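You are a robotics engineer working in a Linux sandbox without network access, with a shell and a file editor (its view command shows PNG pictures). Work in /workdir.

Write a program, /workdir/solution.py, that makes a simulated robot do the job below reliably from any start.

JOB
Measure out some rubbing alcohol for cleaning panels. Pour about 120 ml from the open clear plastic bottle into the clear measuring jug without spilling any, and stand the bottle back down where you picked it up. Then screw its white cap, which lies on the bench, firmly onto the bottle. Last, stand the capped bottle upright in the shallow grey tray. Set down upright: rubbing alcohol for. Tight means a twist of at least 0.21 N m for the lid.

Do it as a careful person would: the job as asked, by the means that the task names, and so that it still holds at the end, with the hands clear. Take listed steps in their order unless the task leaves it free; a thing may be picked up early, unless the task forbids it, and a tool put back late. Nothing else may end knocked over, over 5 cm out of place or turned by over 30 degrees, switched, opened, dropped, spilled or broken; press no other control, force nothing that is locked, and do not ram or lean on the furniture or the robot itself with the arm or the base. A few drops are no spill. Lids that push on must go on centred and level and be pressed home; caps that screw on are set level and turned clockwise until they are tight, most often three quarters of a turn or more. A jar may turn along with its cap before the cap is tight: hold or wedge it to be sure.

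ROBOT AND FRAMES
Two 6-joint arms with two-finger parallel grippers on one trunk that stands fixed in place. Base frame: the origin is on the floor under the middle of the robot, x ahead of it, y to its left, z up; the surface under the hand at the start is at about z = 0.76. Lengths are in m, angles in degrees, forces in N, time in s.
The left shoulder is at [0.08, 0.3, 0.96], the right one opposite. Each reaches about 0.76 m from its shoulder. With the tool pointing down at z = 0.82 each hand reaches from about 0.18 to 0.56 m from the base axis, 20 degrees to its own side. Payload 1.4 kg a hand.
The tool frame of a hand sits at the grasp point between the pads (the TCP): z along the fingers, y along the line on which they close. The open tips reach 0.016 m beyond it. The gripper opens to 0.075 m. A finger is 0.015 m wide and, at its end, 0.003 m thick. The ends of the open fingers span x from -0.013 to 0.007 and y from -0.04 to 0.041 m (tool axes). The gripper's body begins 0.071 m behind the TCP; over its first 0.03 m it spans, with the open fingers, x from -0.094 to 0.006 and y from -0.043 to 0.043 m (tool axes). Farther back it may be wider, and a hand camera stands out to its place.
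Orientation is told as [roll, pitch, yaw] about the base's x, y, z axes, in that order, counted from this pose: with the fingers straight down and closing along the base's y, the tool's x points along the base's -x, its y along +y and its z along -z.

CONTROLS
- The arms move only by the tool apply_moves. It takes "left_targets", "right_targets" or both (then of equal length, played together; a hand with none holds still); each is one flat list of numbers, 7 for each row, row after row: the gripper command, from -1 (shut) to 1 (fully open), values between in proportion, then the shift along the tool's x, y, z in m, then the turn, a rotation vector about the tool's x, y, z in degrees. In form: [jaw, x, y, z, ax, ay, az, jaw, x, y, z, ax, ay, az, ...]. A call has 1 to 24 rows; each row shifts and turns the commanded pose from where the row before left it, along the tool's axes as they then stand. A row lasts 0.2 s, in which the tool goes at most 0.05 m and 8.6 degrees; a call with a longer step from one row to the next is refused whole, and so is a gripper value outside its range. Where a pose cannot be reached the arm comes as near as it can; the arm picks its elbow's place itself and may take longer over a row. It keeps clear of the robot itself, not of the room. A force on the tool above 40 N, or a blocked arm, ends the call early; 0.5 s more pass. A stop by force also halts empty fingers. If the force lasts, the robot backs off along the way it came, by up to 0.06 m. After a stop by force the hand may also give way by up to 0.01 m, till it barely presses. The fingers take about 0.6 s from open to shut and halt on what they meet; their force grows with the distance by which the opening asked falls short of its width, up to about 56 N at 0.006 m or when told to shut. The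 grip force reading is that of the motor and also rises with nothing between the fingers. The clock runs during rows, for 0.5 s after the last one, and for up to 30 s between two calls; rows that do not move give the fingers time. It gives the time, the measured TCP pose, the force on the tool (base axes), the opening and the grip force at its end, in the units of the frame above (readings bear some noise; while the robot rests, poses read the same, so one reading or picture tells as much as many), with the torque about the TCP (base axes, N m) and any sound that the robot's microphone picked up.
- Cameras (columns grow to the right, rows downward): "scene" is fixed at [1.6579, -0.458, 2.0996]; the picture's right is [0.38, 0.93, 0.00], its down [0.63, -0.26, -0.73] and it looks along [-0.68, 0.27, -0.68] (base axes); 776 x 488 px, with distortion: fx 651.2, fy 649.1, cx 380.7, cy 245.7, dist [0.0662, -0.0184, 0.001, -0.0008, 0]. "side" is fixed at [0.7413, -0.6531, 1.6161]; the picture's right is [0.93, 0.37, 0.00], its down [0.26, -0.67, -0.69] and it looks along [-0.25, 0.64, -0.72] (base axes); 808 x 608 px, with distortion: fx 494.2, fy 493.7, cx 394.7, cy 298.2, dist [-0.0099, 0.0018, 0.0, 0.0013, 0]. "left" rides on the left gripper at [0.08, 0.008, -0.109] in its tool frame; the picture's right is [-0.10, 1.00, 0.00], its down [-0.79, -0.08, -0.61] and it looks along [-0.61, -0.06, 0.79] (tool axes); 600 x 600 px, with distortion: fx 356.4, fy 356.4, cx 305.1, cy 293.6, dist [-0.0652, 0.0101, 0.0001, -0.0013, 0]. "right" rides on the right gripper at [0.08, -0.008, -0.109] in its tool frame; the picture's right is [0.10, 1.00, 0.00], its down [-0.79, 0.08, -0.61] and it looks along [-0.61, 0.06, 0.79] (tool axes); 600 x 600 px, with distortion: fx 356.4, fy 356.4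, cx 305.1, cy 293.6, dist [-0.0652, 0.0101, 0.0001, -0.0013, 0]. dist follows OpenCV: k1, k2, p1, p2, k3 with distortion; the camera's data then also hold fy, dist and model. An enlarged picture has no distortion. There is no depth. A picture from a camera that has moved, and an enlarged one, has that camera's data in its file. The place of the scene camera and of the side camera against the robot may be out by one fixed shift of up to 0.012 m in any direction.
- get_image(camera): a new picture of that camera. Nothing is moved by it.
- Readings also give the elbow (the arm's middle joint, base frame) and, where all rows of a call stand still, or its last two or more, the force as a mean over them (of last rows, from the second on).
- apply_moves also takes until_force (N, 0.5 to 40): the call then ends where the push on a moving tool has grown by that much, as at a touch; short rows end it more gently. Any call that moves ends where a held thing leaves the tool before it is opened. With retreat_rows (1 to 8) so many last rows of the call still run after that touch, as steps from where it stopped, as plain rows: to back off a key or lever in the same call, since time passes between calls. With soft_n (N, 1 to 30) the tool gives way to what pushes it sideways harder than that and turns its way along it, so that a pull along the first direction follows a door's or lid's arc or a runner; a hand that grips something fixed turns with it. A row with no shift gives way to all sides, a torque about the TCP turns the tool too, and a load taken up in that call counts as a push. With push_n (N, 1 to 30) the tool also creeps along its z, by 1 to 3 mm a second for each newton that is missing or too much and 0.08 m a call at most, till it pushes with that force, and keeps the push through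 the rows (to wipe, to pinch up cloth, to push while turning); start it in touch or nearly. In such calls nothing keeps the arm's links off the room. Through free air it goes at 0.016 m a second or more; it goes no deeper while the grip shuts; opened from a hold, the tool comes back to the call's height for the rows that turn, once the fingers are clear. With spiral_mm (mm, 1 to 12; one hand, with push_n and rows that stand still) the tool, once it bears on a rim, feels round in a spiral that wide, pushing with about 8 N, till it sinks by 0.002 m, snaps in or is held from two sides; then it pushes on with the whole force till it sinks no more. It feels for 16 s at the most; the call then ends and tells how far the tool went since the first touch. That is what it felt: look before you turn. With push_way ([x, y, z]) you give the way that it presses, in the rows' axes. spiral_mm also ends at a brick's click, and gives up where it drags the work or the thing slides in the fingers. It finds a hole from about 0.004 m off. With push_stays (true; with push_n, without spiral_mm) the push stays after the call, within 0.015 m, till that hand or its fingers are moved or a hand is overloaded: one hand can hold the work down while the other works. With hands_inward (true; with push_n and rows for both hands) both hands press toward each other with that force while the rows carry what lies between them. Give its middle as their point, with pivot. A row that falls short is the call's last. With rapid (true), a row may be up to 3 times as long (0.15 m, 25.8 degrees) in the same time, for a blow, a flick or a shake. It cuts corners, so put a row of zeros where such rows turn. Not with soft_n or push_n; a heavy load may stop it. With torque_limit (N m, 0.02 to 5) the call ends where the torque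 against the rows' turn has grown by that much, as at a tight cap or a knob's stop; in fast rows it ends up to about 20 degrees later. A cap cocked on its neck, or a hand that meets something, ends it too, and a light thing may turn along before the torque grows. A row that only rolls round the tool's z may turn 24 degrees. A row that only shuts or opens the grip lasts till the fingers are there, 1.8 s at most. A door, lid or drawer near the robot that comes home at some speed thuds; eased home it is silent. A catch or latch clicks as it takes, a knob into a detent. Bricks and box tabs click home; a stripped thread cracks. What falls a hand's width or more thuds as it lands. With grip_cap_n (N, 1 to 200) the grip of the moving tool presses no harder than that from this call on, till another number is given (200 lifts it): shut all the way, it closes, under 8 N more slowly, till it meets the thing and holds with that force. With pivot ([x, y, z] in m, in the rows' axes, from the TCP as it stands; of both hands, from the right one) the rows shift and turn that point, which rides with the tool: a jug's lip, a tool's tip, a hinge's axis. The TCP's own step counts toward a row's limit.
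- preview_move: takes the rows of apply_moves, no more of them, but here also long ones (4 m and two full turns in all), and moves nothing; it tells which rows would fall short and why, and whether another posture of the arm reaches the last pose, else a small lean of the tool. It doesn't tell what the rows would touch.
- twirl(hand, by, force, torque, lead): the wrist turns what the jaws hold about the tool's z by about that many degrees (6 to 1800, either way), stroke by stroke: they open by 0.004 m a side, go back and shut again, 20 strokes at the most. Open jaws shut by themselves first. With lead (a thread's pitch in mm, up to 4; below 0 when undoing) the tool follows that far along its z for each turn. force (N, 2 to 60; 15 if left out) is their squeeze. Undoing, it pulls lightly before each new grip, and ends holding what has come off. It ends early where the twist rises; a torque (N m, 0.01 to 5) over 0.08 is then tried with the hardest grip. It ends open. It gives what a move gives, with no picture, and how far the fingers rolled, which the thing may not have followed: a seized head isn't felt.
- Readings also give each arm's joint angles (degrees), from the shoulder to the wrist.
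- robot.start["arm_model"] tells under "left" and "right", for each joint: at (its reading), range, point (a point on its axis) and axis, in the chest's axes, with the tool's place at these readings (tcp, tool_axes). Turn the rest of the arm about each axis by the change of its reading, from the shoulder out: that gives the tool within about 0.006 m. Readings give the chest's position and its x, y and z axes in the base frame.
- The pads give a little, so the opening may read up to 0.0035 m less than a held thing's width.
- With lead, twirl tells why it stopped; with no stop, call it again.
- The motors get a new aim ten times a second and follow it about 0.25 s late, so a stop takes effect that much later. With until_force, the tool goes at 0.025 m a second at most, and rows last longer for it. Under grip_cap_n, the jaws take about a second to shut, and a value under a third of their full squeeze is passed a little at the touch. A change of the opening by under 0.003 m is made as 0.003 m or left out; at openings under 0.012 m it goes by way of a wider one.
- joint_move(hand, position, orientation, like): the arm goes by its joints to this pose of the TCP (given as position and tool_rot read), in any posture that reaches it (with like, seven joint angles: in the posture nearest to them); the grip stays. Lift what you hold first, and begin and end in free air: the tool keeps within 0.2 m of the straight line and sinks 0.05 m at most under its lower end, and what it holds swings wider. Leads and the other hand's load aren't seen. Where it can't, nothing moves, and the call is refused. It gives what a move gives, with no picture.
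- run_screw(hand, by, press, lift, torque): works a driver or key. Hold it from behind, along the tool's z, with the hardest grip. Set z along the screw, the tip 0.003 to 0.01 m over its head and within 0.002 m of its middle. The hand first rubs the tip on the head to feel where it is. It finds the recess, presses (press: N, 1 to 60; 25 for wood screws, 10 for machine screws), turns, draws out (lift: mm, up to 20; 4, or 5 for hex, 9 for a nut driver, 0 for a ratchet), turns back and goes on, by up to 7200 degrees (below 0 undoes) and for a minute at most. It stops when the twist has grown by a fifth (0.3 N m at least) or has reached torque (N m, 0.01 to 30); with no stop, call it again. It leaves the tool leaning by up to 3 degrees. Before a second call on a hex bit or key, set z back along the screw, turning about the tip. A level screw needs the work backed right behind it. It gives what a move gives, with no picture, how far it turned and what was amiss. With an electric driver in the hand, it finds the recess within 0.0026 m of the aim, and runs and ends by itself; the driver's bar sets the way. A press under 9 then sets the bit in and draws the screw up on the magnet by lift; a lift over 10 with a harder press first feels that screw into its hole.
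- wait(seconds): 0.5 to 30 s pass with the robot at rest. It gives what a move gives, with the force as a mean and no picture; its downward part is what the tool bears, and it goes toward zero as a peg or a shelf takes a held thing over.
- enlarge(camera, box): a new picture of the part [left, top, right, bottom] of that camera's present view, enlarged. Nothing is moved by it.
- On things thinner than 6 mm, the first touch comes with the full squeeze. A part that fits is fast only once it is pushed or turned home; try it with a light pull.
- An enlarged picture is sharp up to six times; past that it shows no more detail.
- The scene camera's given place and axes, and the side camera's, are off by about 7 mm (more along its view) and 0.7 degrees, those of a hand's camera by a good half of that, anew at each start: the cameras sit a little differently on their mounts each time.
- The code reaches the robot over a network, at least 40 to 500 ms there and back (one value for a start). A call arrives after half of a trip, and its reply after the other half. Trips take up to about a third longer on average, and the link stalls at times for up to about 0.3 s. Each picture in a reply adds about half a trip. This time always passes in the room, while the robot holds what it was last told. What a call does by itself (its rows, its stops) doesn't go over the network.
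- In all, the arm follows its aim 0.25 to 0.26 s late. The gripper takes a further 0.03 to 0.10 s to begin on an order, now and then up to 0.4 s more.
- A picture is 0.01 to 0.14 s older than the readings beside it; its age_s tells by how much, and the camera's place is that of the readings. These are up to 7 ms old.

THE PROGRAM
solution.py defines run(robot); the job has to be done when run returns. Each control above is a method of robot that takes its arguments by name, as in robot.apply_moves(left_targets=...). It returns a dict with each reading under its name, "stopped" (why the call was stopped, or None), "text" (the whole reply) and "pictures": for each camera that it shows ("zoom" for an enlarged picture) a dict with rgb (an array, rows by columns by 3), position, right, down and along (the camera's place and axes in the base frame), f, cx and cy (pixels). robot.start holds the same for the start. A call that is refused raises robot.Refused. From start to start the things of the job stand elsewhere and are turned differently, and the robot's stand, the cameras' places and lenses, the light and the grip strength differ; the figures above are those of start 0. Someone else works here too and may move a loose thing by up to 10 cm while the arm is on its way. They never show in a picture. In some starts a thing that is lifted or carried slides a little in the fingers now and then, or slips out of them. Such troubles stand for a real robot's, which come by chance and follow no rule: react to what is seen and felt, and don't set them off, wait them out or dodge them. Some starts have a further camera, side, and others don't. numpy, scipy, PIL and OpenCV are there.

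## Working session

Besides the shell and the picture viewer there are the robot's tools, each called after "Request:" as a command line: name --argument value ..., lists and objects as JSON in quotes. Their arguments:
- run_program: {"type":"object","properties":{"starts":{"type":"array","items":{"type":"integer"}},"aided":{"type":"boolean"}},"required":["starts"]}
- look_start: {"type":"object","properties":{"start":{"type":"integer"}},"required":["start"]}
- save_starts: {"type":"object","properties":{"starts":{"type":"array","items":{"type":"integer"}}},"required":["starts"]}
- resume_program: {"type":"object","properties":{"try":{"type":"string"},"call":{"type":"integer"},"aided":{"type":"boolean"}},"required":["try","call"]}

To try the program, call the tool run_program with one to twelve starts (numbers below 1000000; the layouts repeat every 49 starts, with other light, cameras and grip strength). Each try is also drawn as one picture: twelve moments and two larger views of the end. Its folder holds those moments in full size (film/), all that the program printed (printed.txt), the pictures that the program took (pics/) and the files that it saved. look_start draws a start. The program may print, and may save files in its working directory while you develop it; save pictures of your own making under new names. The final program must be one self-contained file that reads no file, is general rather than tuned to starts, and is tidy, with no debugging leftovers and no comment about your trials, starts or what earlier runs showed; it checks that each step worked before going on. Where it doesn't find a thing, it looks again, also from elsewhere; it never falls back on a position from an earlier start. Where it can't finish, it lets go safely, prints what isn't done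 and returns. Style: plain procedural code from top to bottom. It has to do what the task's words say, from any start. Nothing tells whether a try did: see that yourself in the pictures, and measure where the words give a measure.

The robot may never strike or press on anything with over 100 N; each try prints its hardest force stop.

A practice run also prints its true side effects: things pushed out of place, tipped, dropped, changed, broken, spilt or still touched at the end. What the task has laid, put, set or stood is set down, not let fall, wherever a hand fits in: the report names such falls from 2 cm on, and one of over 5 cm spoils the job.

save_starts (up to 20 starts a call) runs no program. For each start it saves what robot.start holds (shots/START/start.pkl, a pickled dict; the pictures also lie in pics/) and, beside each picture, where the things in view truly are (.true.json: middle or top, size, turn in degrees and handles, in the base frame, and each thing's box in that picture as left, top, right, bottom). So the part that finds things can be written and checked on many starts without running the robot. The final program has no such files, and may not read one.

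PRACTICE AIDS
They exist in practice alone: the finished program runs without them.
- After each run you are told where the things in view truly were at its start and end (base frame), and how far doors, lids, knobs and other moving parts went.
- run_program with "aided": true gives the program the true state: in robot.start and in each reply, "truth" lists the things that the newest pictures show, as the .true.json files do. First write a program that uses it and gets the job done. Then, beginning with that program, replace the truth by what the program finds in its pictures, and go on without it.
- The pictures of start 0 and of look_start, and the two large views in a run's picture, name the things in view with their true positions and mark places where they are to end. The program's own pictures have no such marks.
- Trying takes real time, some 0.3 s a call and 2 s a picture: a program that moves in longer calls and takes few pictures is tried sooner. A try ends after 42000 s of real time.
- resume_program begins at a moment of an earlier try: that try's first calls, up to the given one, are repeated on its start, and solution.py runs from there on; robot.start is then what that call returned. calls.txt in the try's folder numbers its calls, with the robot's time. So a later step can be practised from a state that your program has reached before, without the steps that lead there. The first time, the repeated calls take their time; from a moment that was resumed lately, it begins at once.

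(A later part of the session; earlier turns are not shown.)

```bash
cd /workdir && sed -n 1,420p solution.py
```

```text
"""Pour 120 ml from the bottle into the jug, stand the bottle back, cap it, stand it in the tray."""
from functools import lru_cache
from itertools import product

import cv2
import numpy as np
from scipy.optimize import least_squares, minimize
from scipy.spatial.distance import cdist
from scipy.spatial.transform import Rotation

# Lengths are in m, angles in degrees, volumes in ml.
BENCH = 0.76                        # height of the bench top
RIB = 0.0142                        # pitch of the mat's ribs, which run along y
UP = np.array([0.0, 0.0, 1.0])
TOOL_DOWN = np.diag([-1.0, 1.0, -1.0])
JOINTS = [0, 1, 3, 4, 5, 6]         # the six real joints among the seven that are read
ELBOW = (20, 155)                   # the elbow is neither stretched nor folded beyond this
JAW = 0.075                         # widest opening
TRAY = np.array([0.15, 0.12, 0.035])  # half length, half width, height
TRAY_FLOOR = 0.004
JUG_RIM, JUG_FLOOR = 0.145, 0.004   # heights over the jug's foot
LIP = 0.158                         # height of the bottle
CAP_HOME = 0.146                    # height over the bottle's foot of the rim of a cap that is screwed down
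DOSE = 120.0


class Setback(Exception):
    """Something is not as a step needs it; the step has to be begun again."""


# ---------------------------------------------------------------- geometry

def unit(v):
    v = np.asarray(v, float)
    return v / np.linalg.norm(v, axis=-1, keepdims=True)


def spin(vector):
    """Rotation matrix of a rotation vector in radians."""
    return cv2.Rodrigues(np.asarray(vector, float))[0]


def spin_of(R):
    """Rotation vector, in radians, of a rotation matrix."""
    return Rotation.from_matrix(R).as_rotvec()


def turn(axis, degrees):
    return spin(unit(axis) * np.radians(degrees))


def angle_between(a, b):
    return np.degrees(np.arccos(np.clip(unit(a) @ unit(b), -1, 1)))


def swing(a, b):
    """The least rotation that takes direction a to direction b."""
    axis = np.cross(unit(a), unit(b))
    return turn(axis, angle_between(a, b)) if np.linalg.norm(axis) > 1e-9 else np.eye(3)


def heading(degrees):
    return np.array([np.cos(np.radians(degrees)), np.sin(np.radians(degrees)), 0.0])


def bearing(v):
    return np.degrees(np.arctan2(v[1], v[0]))


def aim(azimuth, pitch, roll=0.0):
    """Tool axes with the fingers toward an azimuth, so many degrees below the level."""
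    return turn(UP, azimuth) @ turn([0, 1, 0], pitch - 90) @ TOOL_DOWN @ turn(UP, roll)


def blend(a, b, step=0.02, step_angle=5.0):
    """Poses on the straight way from pose a (left out) to pose b."""
    w = spin_of(b[1] @ a[1].T)
    n = max(1, int(np.ceil(max(np.linalg.norm(b[0] - a[0]) / step, np.degrees(np.linalg.norm(w)) / step_angle))))
    return [(a[0] + (b[0] - a[0]) * k / n, spin(w * k / n) @ a[1]) for k in range(1, n + 1)]


# ---------------------------------------------------------------- arm model
# The readings come from the motors, so each arm gets a model of its errors that is fitted to
# pictures of the mat. All poses below are true poses unless they are called "read".

# The posture with the hand hanging before the shoulder. In it the TCP lies where it is read.
HOME = np.array([0.0, 26.3, 92.0, 61.5, 89.6, 0.0])
# Likely values and spreads of: joint offsets, sag per N m, tilt of the arm's foot, error of the TCP
# in that posture, and turn of the camera on its mount.
LIKELY_ERRORS = np.r_[[0, 0, 0.7, 0, 0, 0], [0.05, 0.03, 0.25, 0.6], np.radians([0, -1.3, 0]), [0] * 6]
ERROR_SPREADS = np.r_[[0.4, 0.5, 0.6, 3.0, 2.0, 4.0], [0.02, 0.04, 0.12, 0.3], np.radians([0.15, 0.35, 0.1]),
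                      [0.002] * 3, np.radians([0.3] * 3)]
LINK_WEIGHTS = np.array([12.0, 9.0, 4.0, 3.5, 6.0])


def read_pose(reply, hand):
    R = Rotation.from_euler("xyz", reply[hand + "_tool_rot"], degrees=True).as_matrix() @ TOOL_DOWN
    return np.array(reply[hand + "_position"]), R


def camera_axes(picture):
    return Rotation.from_matrix(np.c_[picture["right"], picture["down"], picture["along"]]).as_matrix()


def make_arm(robot, hand):
    model, chest = robot.start["arm_model"][hand], np.array(robot.start["chest position"])
    axes = unit(np.array(model["axis"])[JOINTS])
    arm = {"robot": robot, "hand": hand, "side": 1 if hand == "left" else -1, "jaw": 1.0,
           "at": np.array(model["at"])[JOINTS], "range": np.array(model["range"])[JOINTS],
           "points": np.array(model["point"])[JOINTS] + chest, "axes": axes,
           "tcp": np.array(model["tcp"]) + chest,
           "tool": Rotation.from_matrix(np.array(model["tool_axes"]).T).as_matrix(),
           "levelled": [], "mount_shift": np.zeros(3), "held": None, "reply": robot.start}
    p, R = read_pose(robot.start, hand)
    picture = robot.start["pictures"][hand]
    arm["mount_read"] = (R.T @ (picture["position"] - p), R.T @ camera_axes(picture))
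    arm["lens"] = {key: picture[key] for key in ("f", "fy", "cx", "cy", "dist")}
    arm["width"] = len(picture["rgb"])
    arm["sent"] = joints_now(arm)
    set_errors(arm, np.zeros(len(ERROR_SPREADS)))
    return arm


def chain(arm, q):
    """The TCP's pose, and the joints' points and axes, of a faultless arm."""
    R, t, points, axes = np.eye(3), np.zeros(3), [], []
    for point, axis, angle in zip(arm["points"], arm["axes"], np.radians(q - arm["at"])):
        points.append(R @ point + t)
        axes.append(R @ axis)
        R = R @ spin(axis * angle)
        t = points[-1] - R @ point
    return R @ arm["tcp"] + t, R @ arm["tool"], np.array(points), np.array(axes)


def sag_torques(arm, q):
    """Torque of the links' weight on joints 2 to 5."""
    p, R, points, axes = chain(arm, q)
    middles = np.vstack([(points[1:4] + points[2:5]) / 2, points[5], p + R @ [-0.044, 0, -0.09]])
    levers = np.array([LINK_WEIGHTS[i - 1:] @ (middles[i - 1:] - points[i]) for i in range(1, 5)])
    return levers[:, 0] * axes[1:5, 1] - levers[:, 1] * axes[1:5, 0]


def joint_errors(arm, q):
    return arm["offsets"] + np.r_[0, arm["sag"] * sag_torques(arm, q), 0]


def set_errors(arm, x):
    e = LIKELY_ERRORS + x * ERROR_SPREADS
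    arm.update(errors=x, offsets=e[:6], sag=e[6:10], foot=spin(e[10:13]))
    arm["shift"] = chain(arm, HOME)[0] + e[13:16] - arm["foot"] @ chain(arm, HOME + joint_errors(arm, HOME))[0]
    arm["mount"] = (spin(e[16:19]) @ (arm["mount_read"][0] + arm["mount_shift"]), spin(e[16:19]) @ arm["mount_read"][1])


def true_pose(arm, q):
    p, R = chain(arm, q + joint_errors(arm, q))[:2]
    return arm["foot"] @ p + arm["shift"], arm["foot"] @ R


def solve_chain(arm, p, R, q, offsets):
    """Joint readings that, with these offsets, bring the chain to a pose; and by how much they miss."""
    for _ in range(30):
        at, axes_now, points, axes = chain(arm, q + offsets)
        miss = np.r_[p - at, 0.2 * cv2.Rodrigues(R @ axes_now.T)[0][:, 0]]
        if miss @ miss < 1e-9:
            break
        J = np.r_[np.cross(axes, at - points).T, 0.2 * axes.T]
        dq = np.degrees(J.T @ np.linalg.solve(J @ J.T + 2e-5 * np.eye(6), miss))
        moved = np.clip(q + dq * min(1, 30 / np.abs(dq).max()), arm["range"][:, 0], arm["range"][:, 1])
        if np.abs(moved - q).max() < 0.002:
            break
        q = moved
    return q, np.linalg.norm(miss)


def joints_for(arm, pose, q=None, spare=2.0):
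    """Joint readings for a true pose, or None if it is out of reach."""
    q = HOME if q is None else q
    p, R = arm["foot"].T @ (pose[0] - arm["shift"]), arm["foot"].T @ pose[1]
    for _ in range(2):
        q, miss = solve_chain(arm, p, R, q, joint_errors(arm, q))
        if miss > 0.004:
            return None
    left = min(*(q - arm["range"][:, 0]), *(arm["range"][:, 1] - q), q[2] - ELBOW[0], ELBOW[1] - q[2])
    return q if miss < 0.0003 and left >= spare else None


def joints_now(arm):
    q = np.array(arm["reply"][arm["hand"] + "_joint angles"])[JOINTS]
    return solve_chain(arm, *read_pose(arm["reply"], arm["hand"]), q, 0)[0]


def pose_now(arm):
    return true_pose(arm, joints_now(arm))


def camera_at(arm, pose):
    return pose[0] + pose[1] @ arm["mount"][0], pose[1] @ arm["mount"][1]


def calibrate(arm):
    """Fit the arm's errors to all of its pictures that were levelled on the mat."""
    def misfit(x):
        set_errors(arm, x)
        rows = [x]
        for q, height, axes, weights in arm["levelled"]:
            C, A = camera_at(arm, true_pose(arm, q))
            r = weights @ np.r_[spin_of(axes @ A.T), height - C[2]]
            rows.append(r / (1 + r @ r / 9) ** 0.25)
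        return np.concatenate(rows)
    set_errors(arm, least_squares(misfit, arm["errors"], max_nfev=12, ftol=1e-3).x)


# ---------------------------------------------------------------- moving
# The joints are soft, so the command leads the arm. arm["sent"] is the posture last commanded.

def gap(arm):
    return arm["reply"][arm["hand"] + "_finger_gap"]


def take_reply(arm, reply):
    """Note the newest readings, and make sure that both hands still have what they held."""
    arm["reply"] = arm["other"]["reply"] = reply
    for each in (arm, arm["other"]):
        held = each["held"]
        if held and gap(each) < held["width"] - 0.008:
            each["held"] = None
            raise Setback(f"the {held['name']} slipped out of the fingers")


def wait(arm, seconds):
    take_reply(arm, arm["robot"].wait(seconds=seconds))


def lead_now(arm):
    return arm["sent"] - joints_now(arm)


def stand_easy(arm):
    """Command the pose in which the arm stands."""
    hand, reply, arm["sent"] = arm["hand"], arm["reply"], joints_now(arm)
    take_reply(arm, arm["robot"].joint_move(hand=hand, position=reply[hand + "_position"],
                                            orientation=reply[hand + "_tool_rot"], like=reply[hand + "_joint angles"]))


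def command(arm, postures, **options):
    """Command these postures, one row each. Returns whether a torque limit ended the move."""
    p, R = chain(arm, arm["sent"])[:2]
    rows = []
    for q in postures:
        for p_next, R_next in blend((p, R), chain(arm, q)[:2], 0.048, 8.4):
            rows.append((q, [arm["jaw"], *(R.T @ (p_next - p)), *np.degrees(spin_of(R.T @ R_next))]))
            p, R = p_next, R_next
    for first in range(0, len(rows), 24):
        batch = rows[first:first + 24]
        targets = {arm["hand"] + "_targets": [float(v) for _, row in batch for v in row]}
        arm["reply"] = reply = arm["robot"].apply_moves(**targets, **options)
        arm["sent"] = joints_now(arm) if reply["stopped"] else batch[-1][0]
        take_reply(arm, reply)
        if reply["stopped"]:
            if "torque_limit" in options and "torque" in reply["stopped"]:
                return True
            raise Setback(reply["stopped"])
        if "out of reach" in reply["text"] or np.abs(lead_now(arm)).max() > 7:
            stand_easy(arm)
            if np.abs(postures[-1] - arm["sent"]).max() > 7:
                raise Setback(f"the {arm['hand']} arm does not get where it is sent")
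            break
    return False


def play(arm, postures, **options):
    """Take the arm through postures; the command keeps the lead that it has."""
    return command(arm, np.array(postures) + lead_now(arm), **options)


def postures_along(arm, poses, q=None, spare=0.5):
    """Postures for one pose after another, or None if any is out of reach."""
    postures = []
    for pose in poses:
        q = joints_for(arm, pose, q, spare)
        if q is None:
            return None
        postures.append(q)
    return postures


def follow(arm, poses, **options):
    postures = postures_along(arm, poses, joints_now(arm))
    if postures is None:
        raise Setback(f"the {arm['hand']} hand cannot reach where it has to go")
    return play(arm, postures, **options)


def move(arm, pose, step=0.015):
    """Move the tool on a straight line."""
    follow(arm, blend(pose_now(arm), pose, step))


def settle(arm, pose, within=0.0015, tries=3):
    """Take out what the joints' friction and sag have left of the way to a pose."""
    for _ in range(tries):
        p, R = pose_now(arm)
        if np.linalg.norm(p - pose[0]) < within and np.linalg.norm(spin_of(R @ pose[1].T)) < 0.015:
            break
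        move(arm, pose, 0.008)


def joint_line(arm, q_from, q_to, step=0.03, step_angle=7.0):
    """Postures on the straight way in joint space, close enough together to be rows."""
    coarse = [chain(arm, q_from + (q_to - q_from) * k / 6)[:2] for k in range(7)]
    n = 6 * max(max(np.linalg.norm(b[0] - a[0]) / step, np.degrees(np.linalg.norm(spin_of(b[1] @ a[1].T))) / step_angle)
                for a, b in zip(coarse, coarse[1:]))
    n = max(1, int(np.ceil(n)))
    return [q_from + (q_to - q_from) * k / n for k in range(1, n + 1)]


def set_jaw(arm, opening, **options):
    arm["jaw"] = float(np.clip(2 * opening / JAW - 1, -1, 1))
    command(arm, [arm["sent"]] * 4, **options)


# ---------------------------------------------------------------- pictures
# A view is a picture with its camera's true place C and axes A (columns: right, down, along).

def rays(view, pixels):
    """Directions, in the camera's axes, of these pixels."""
    K = np.array([[view["f"], 0, view["cx"]], [0, view["fy"], view["cy"]], [0, 0, 1]])
    flat = cv2.undistortPoints(np.asarray(pixels, float).reshape(-1, 1, 2), K, view["dist"]).reshape(-1, 2)
    return np.c_[flat, np.ones(len(flat))]


def project(view, points):
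    """Pixels of points; those behind the camera or far outside its field land far off the picture."""
    d = (np.asarray(points) - view["C"]) @ view["A"]
    depth = np.maximum(d[..., 2], 1e-6)
    x, y = d[..., 0] / depth, d[..., 1] / depth
    r2 = x * x + y * y
    k1, k2, p1, p2 = view["dist"][:4]
    scale = 1 + k1 * r2 + k2 * r2 * r2
    u = view["cx"] + view["f"] * (x * scale + 2 * p1 * x * y + p2 * (r2 + 2 * x * x))
    v = view["cy"] + view["fy"] * (y * scale + 2 * p2 * x * y + p1 * (r2 + 2 * y * y))
    return np.where((r2 < 3)[..., None], np.stack([u, v], -1), -5000.0)


def make_view(picture):
    return {"rgb": np.asarray(picture["rgb"]), "f": picture["f"], "fy": picture.get("fy", picture["f"]),
            "cx": picture["cx"], "cy": picture["cy"], "dist": np.asarray(picture.get("dist", np.zeros(5)), float),
            "C": np.asarray(picture["position"], float), "A": camera_axes(picture)}


def rib_direction(view, shade, usable):
    """The direction in which the mat's ribs seem to run, and the pixels that show ribs."""
    smooth = cv2.GaussianBlur(shade, (0, 0), 0.8)
    gx, gy = cv2.Scharr(smooth, -1, 1, 0) / 32, cv2.Scharr(smooth, -1, 0, 1) / 32
    a, b, c = (cv2.GaussianBlur(t, (0, 0), 3) for t in (gx * gx, gx * gy, gy * gy))
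    picked = np.zeros_like(usable)
    picked[4:-4:3, 4:-4:3] = True
    picked &= usable & (np.hypot(a - c, 2 * b) > 0.6 * (a + c + 1e-5))
    if picked.sum() < 600:
        return None, None
    across = 0.5 * np.arctan2(2 * b, a - c)[picked]
    pixels, along = np.argwhere(picked)[:, ::-1], np.c_[-np.sin(across), np.cos(across)]
    normals = unit(np.cross(rays(view, pixels - along), rays(view, pixels + along)) @ view["A"].T)
    direction = np.array([0.0, 1.0, 0.0])
    for width in (0.2, 0.15, 0.1, 0.07, 0.05, 0.03, 0.03, 0.03):
        weight = np.clip(1 - (normals @ direction / width) ** 2, 0, 1) ** 2
        direction = np.linalg.eigh((normals * weight[:, None]).T @ normals)[1][:, 0]
        direction = direction * np.sign(direction[1])
    agree = np.zeros_like(shade)
    agree[picked] = weight > 0.3
    return direction, usable & (cv2.blur(agree, (15, 15)) > 0.6 / 9)


def level_on_mat(view, doubt):
    """The camera's height and axes, and their weights, as the mat's evenly spaced ribs give them; or None."""
    grey = view["rgb"].mean(2).astype(np.float32)
    shade = np.log(grey + 10)
    directions = rays(view, np.argwhere(grey >= 0)[:, ::-1]).reshape(*grey.shape, 3)
    usable = (unit(directions) @ view["A"][2] < -0.3) & (cv2.dilate(cv2.blur(grey, (7, 7)), np.ones((7, 7))) < 135)
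    direction, ribs = rib_direction(view, shade, usable)
    if direction is None or ribs.sum() < 9000:
        return None
    A = swing(direction, [0, 1, 0]) @ view["A"]
    ripple = np.clip(shade - cv2.GaussianBlur(shade, (0, 0), 8), -0.25, 0.25)[ribs]
    d = directions[ribs] @ A.T
    profile, bins = np.histogram(np.arctan2(d[:, 0], -d[:, 2]), np.arange(-1.3, 1.3, 0.002), weights=ripple)
    angles, profile = bins[:-1][profile != 0] + 0.001, profile[profile != 0]

    def power(phases, weights):
        wave = np.exp(2j * np.pi / RIB * phases)
        return sum(np.abs(w @ weights) ** 2 for w in (wave, wave * wave, wave * wave * wave))

    heights = view["C"][2] - BENCH + np.arange(-0.003, 0.003, 0.0005 / doubt) * doubt
    tilts = np.radians(np.arange(-doubt, doubt, 0.15))
    powers = np.array([power(heights[:, None] * np.tan(angles + tilt), profile) for tilt in tilts])
    i, j = np.unravel_index(powers.argmax(), powers.shape)
    A = spin([0, -tilts[i], 0]) @ A
    every = max(1, len(ripple) // 25000)
    d, ripple = directions[ribs][::every] @ A.T, ripple[::every]

    def blur(x):
        turned = d @ spin(x[:3] * 0.003).T
        return -power((heights[j] + x[3] * 0.001) * turned[:, 0] / -turned[:, 2], ripple) / len(ripple) / (ripple @ ripple)

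    best = minimize(blur, np.zeros(4), method="BFGS", options={"gtol": 1e-4})
    if -best.fun < 0.15:
        return None
    h = heights[j]
    x, y = (h * d[:, :2] / -d[:, 2:]).T
    slopes = np.c_[x * y / h, -h - x * x / h, -y, x / h, np.ones(len(x))] * ripple[:, None]
    scale = np.array([0.0002, 0.0005, 0.0002, 0.0005])
    spread = np.linalg.inv(slopes.T @ slopes / (ripple @ ripple))[:4, :4] * np.outer(scale, scale)
    weights = np.linalg.inv(np.linalg.cholesky(spread + np.diag([0.0017, 0.0017, 0.0017, 0.0005]) ** 2))
    return BENCH + h + best.x[3] * 0.001, spin(best.x[:3] * 0.003) @ A, weights


def place_view(arm, view):
    """Give a view the place that the arm's model, as it now stands, finds for it."""
    C, A = camera_at(arm, true_pose(arm, view["q"]))
    view["C"], view["A"] = C + A @ view["offset"], A @ view["crop"]
```

Request:
run_program --starts '[318,319,320,321]'

```text
start 318: the program ran to its end; ended at 544 s after 284 calls; force stops 0; side effects: none; picture: runs/041_start318/film.png
truly, at the start (base frame, m): rubbing alcohol bottle middle [0.508, -0.077, 0.839], turned -96.0 degrees; measuring jug middle [0.4, 0.182, 0.832], turned -28.0 degrees; tray for finished work top [0.394, -0.365, 0.764], turned -57.0 degrees; tray for finished work middle [0.394, -0.365, 0.777], turned -57.0 degrees; press plug middle [0.615, -0.2, 0.814], turned -180.0 degrees; lid middle [0.38, 0.02, 0.768], turned -90.0 degrees; press cord middle [0.688, 0.084, 0.855]; dog transfer middle [0.804, 0.398, 0.887], its own corners [[0.689, 0.48, 0.89], [0.776, 0.259, 0.887], [0.919, 0.315, 0.887], [0.833, 0.536, 0.887]], 100% lying open; sponge middle [0.6, -0.66, 0.776]; long non-stick sheet middle [0.82, 0.388, 0.862], its own corners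 [[0.616, 0.58, 0.764], [0.616, 0.196, 0.764], [1.083, 0.196, 0.886], [1.083, 0.58, 0.884]], 85% lying open; torn paper scrap middle [0.769, 0.104, 0.76], its own corners [[0.698, 0.128, 0.76], [0.721, 0.064, 0.76], [0.833, 0.094, 0.76], [0.828, 0.132, 0.76]], 100% lying open
truly, at the end (base frame, m): rubbing alcohol bottle middle [0.36, -0.388, 0.843], turned -110.0 degrees; measuring jug middle [0.4, 0.182, 0.832], turned -28.0 degrees; tray for finished work top [0.394, -0.365, 0.764], turned -57.0 degrees; lid middle [0.36, -0.388, 0.917], turned -17.0 degrees; tray for finished work middle [0.394, -0.365, 0.777], turned -57.0 degrees; press plug middle [0.615, -0.2, 0.814], turned -180.0 degrees
truly, parts that move: tongs arm turns from -6 (shut) to 0 (open) degrees: 0 at the start, 0 to 0 on the way, 0 at the end; breaker reset button slides from 0 (shut) to 4 (open) mm: -0 at the start, -0 to -0 on the way, -0 at the end
About 119 ml are in the jug.
The job is done.

start 319: the program ran to its end; ended at 495 s after 300 calls; force stops 0; side effects: none; picture: runs/041_start319/film.png
truly, at the start (base frame, m): rubbing alcohol bottle middle [0.51, 0.039, 0.839], turned -71.0 degrees; measuring jug middle [0.482, 0.399, 0.832], turned -152.0 degrees; tray for finished work top [0.425, -0.295, 0.764], turned -176.0 degrees; tray for finished work middle [0.425, -0.295, 0.777], turned -176.0 degrees; lid middle [0.43, -0.08, 0.768], turned -90.0 degrees; press plug middle [0.665, -0.3, 0.814], turned -180.0 degrees; tongs arm middle [0.754, 0.518, 0.767], turned to 0.0 degrees (shut -6.0, open 0.0); press cord middle [0.738, -0.016, 0.855]; bamboo tongs middle [0.76, 0.527, 0.767], turned 147.0 degrees
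truly, at the end (base frame, m): rubbing alcohol bottle middle [0.464, -0.298, 0.843], turned -120.0 degrees; measuring jug middle [0.482, 0.399, 0.832], turned -152.0 degrees; tray for finished work top [0.425, -0.295, 0.764], turned -176.0 degrees; lid middle [0.464, -0.298, 0.918], turned -58.0 degrees; tray for finished work middle [0.425, -0.295, 0.777], turned -176.0 degrees; press plug middle [0.665, -0.3, 0.814], turned -180.0 degrees
truly, parts that move: tongs arm turns from -6 (shut) to 0 (open) degrees: 0 at the start, 0 to 0 on the way, 0 at the end
About 119 ml are in the jug.
The job is done.

start 320: the program ran to its end; ended at 514 s after 314 calls; force stops 0; side effects: none; picture: runs/041_start320/film.png
truly, at the start (base frame, m): rubbing alcohol bottle middle [0.535, -0.144, 0.839], turned 22.0 degrees; measuring jug middle [0.519, 0.141, 0.832], turned 134.0 degrees; tray for finished work top [0.459, -0.559, 0.764], turned -103.0 degrees; tray for finished work middle [0.459, -0.559, 0.777], turned -103.0 degrees; lid middle [0.48, -0.03, 0.768], turned -90.0 degrees; press plug middle [0.715, -0.25, 0.814], turned -180.0 degrees
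truly, at the end (base frame, m): rubbing alcohol bottle middle [0.421, -0.563, 0.843], turned -42.0 degrees; measuring jug middle [0.519, 0.141, 0.832], turned 134.0 degrees; tray for finished work top [0.459, -0.559, 0.764], turned -103.0 degrees; lid middle [0.421, -0.563, 0.917], turned -83.0 degrees; tray for finished work middle [0.459, -0.559, 0.777], turned -103.0 degrees
About 117 ml are in the jug.
The job is done.

start 321: the program ran to its end; ended at 427 s after 266 calls; force stops 0; side effects: none; picture: runs/041_start321/film.png
truly, at the start (base frame, m): rubbing alcohol bottle middle [0.451, 0.111, 0.839], turned -88.0 degrees; measuring jug middle [0.519, 0.301, 0.832], turned -21.0 degrees; tray for finished work top [0.458, -0.322, 0.764], turned 84.0 degrees; tray for finished work middle [0.458, -0.322, 0.777], turned 84.0 degrees; press plug middle [0.665, -0.25, 0.814], turned -180.0 degrees; lid middle [0.43, -0.03, 0.768], turned -90.0 degrees; press cord middle [0.738, 0.034, 0.855]
truly, at the end (base frame, m): rubbing alcohol bottle middle [0.488, -0.327, 0.843], turned -149.0 degrees; measuring jug middle [0.519, 0.301, 0.832], turned -21.0 degrees; tray for finished work top [0.458, -0.322, 0.764], turned 84.0 degrees; lid middle [0.488, -0.327, 0.917], turned -22.0 degrees; tray for finished work middle [0.458, -0.322, 0.777], turned 84.0 degrees
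truly, parts that move: tongs arm turns from -6 (shut) to 0 (open) degrees: 0 at the start, 0 to 0 on the way, 0 at the end
About 121 ml are in the jug.
The job is done.
```

```bash
cd /workdir && md5sum solution.py && ls runs | tail -6 && for s in 318 319 320 321; do ls runs/041_start$s/pics | grep -i zoom | tr '\n' ' '; echo; done
```

```text
56fc0141b2f187096ef68e5eaa09b393  solution.py
040_start314
040_start317
041_start318
041_start319
041_start320
041_start321
060_zoom.json 060_zoom.png 065_zoom.json 065_zoom.png 067_zoom.json 067_zoom.png 069_zoom.json 069_zoom.png 072_zoom.json 072_zoom.png 074_zoom.json 074_zoom.png 076_zoom.json 076_zoom.png 079_zoom.json 079_zoom.png 081_zoom.json 081_zoom.png 083_zoom.json 083_zoom.png 087_zoom.json 087_zoom.png 173_zoom.json 173_zoom.png 178_zoom.json 178_zoom.png 183_zoom.json 183_zoom.png 198_zoom.json 198_zoom.png 202_zoom.json 202_zoom.png 205_zoom.json 205_zoom.png 209_zoom.json 209_zoom.png 214_zoom.json 214_zoom.png 223_zoom.json 223_zoom.png 233_zoom.json 233_zoom.png 243_zoom.json 243_zoom.png 249_zoom.json 249_zoom.png 257_zoom.json 257_zoom.png 265_zoom.json 265_zoom.png 274_zoom.json 274_zoom.png 
059_zoom.json 059_zoom.png 061_zoom.json 061_zoom.png 063_zoom.json 063_zoom.png 066_zoom.json 066_zoom.png 068_zoom.json 068_zoom.png 070_zoom.json 070_zoom.png 072_zoom.json 072_zoom.png 074_zoom.json 074_zoom.png 077_zoom.json 077_zoom.png 079_zoom.json 079_zoom.png 081_zoom.json 081_zoom.png 083_zoom.json 083_zoom.png 087_zoom.json 087_zoom.png 090_zoom.json 090_zoom.png 092_zoom.json 092_zoom.png 094_zoom.json 094_zoom.png 096_zoom.json 096_zoom.png 100_zoom.json 100_zoom.png 180_zoom.json 180_zoom.png 186_zoom.json 186_zoom.png 193_zoom.json 193_zoom.png 213_zoom.json 213_zoom.png 216_zoom.json 216_zoom.png 220_zoom.json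 220_zoom.png 223_zoom.json 223_zoom.png 229_zoom.json 229_zoom.png 237_zoom.json 237_zoom.png 245_zoom.json 245_zoom.png 253_zoom.json 253_zoom.png 260_zoom.json 260_zoom.png 268_zoom.json 268_zoom.png 276_zoom.json 276_zoom.png 285_zoom.json 285_zoom.png 
065_zoom.json 065_zoom.png 069_zoom.json 069_zoom.png 072_zoom.json 072_zoom.png 074_zoom.json 074_zoom.png 076_zoom.json 076_zoom.png 078_zoom.json 078_zoom.png 080_zoom.json 080_zoom.png 083_zoom.json 083_zoom.png 085_zoom.json 085_zoom.png 087_zoom.json 087_zoom.png 091_zoom.json 091_zoom.png 093_zoom.json 093_zoom.png 095_zoom.json 095_zoom.png 097_zoom.json 097_zoom.png 100_zoom.json 100_zoom.png 104_zoom.json 104_zoom.png 106_zoom.json 106_zoom.png 108_zoom.json 108_zoom.png 110_zoom.json 110_zoom.png 114_zoom.json 114_zoom.png 197_zoom.json 197_zoom.png 204_zoom.json 204_zoom.png 211_zoom.json 211_zoom.png 229_zoom.json 229_zoom.png 232_zoom.json 232_zoom.png 235_zoom.json 235_zoom.png 239_zoom.json 239_zoom.png 244_zoom.json 244_zoom.png 254_zoom.json 254_zoom.png 262_zoom.json 262_zoom.png 271_zoom.json 271_zoom.png 278_zoom.json 278_zoom.png 286_zoom.json 286_zoom.png 293_zoom.json 293_zoom.png 301_zoom.json 301_zoom.png 
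061_zoom.json 061_zoom.png 064_zoom.json 064_zoom.png 066_zoom.json 066_zoom.png 068_zoom.json 068_zoom.png 070_zoom.json 070_zoom.png 073_zoom.json 073_zoom.png 075_zoom.json 075_zoom.png 077_zoom.json 077_zoom.png 081_zoom.json 081_zoom.png 083_zoom.json 083_zoom.png 085_zoom.json 085_zoom.png 087_zoom.json 087_zoom.png 091_zoom.json 091_zoom.png 139_zoom.json 139_zoom.png 146_zoom.json 146_zoom.png 153_zoom.json 153_zoom.png 177_zoom.json 177_zoom.png 180_zoom.json 180_zoom.png 183_zoom.json 183_zoom.png 187_zoom.json 187_zoom.png 193_zoom.json 193_zoom.png 202_zoom.json 202_zoom.png 209_zoom.json 209_zoom.png 217_zoom.json 217_zoom.png 226_zoom.json 226_zoom.png 234_zoom.json 234_zoom.png 242_zoom.json 242_zoom.png 252_zoom.json 252_zoom.png 
```

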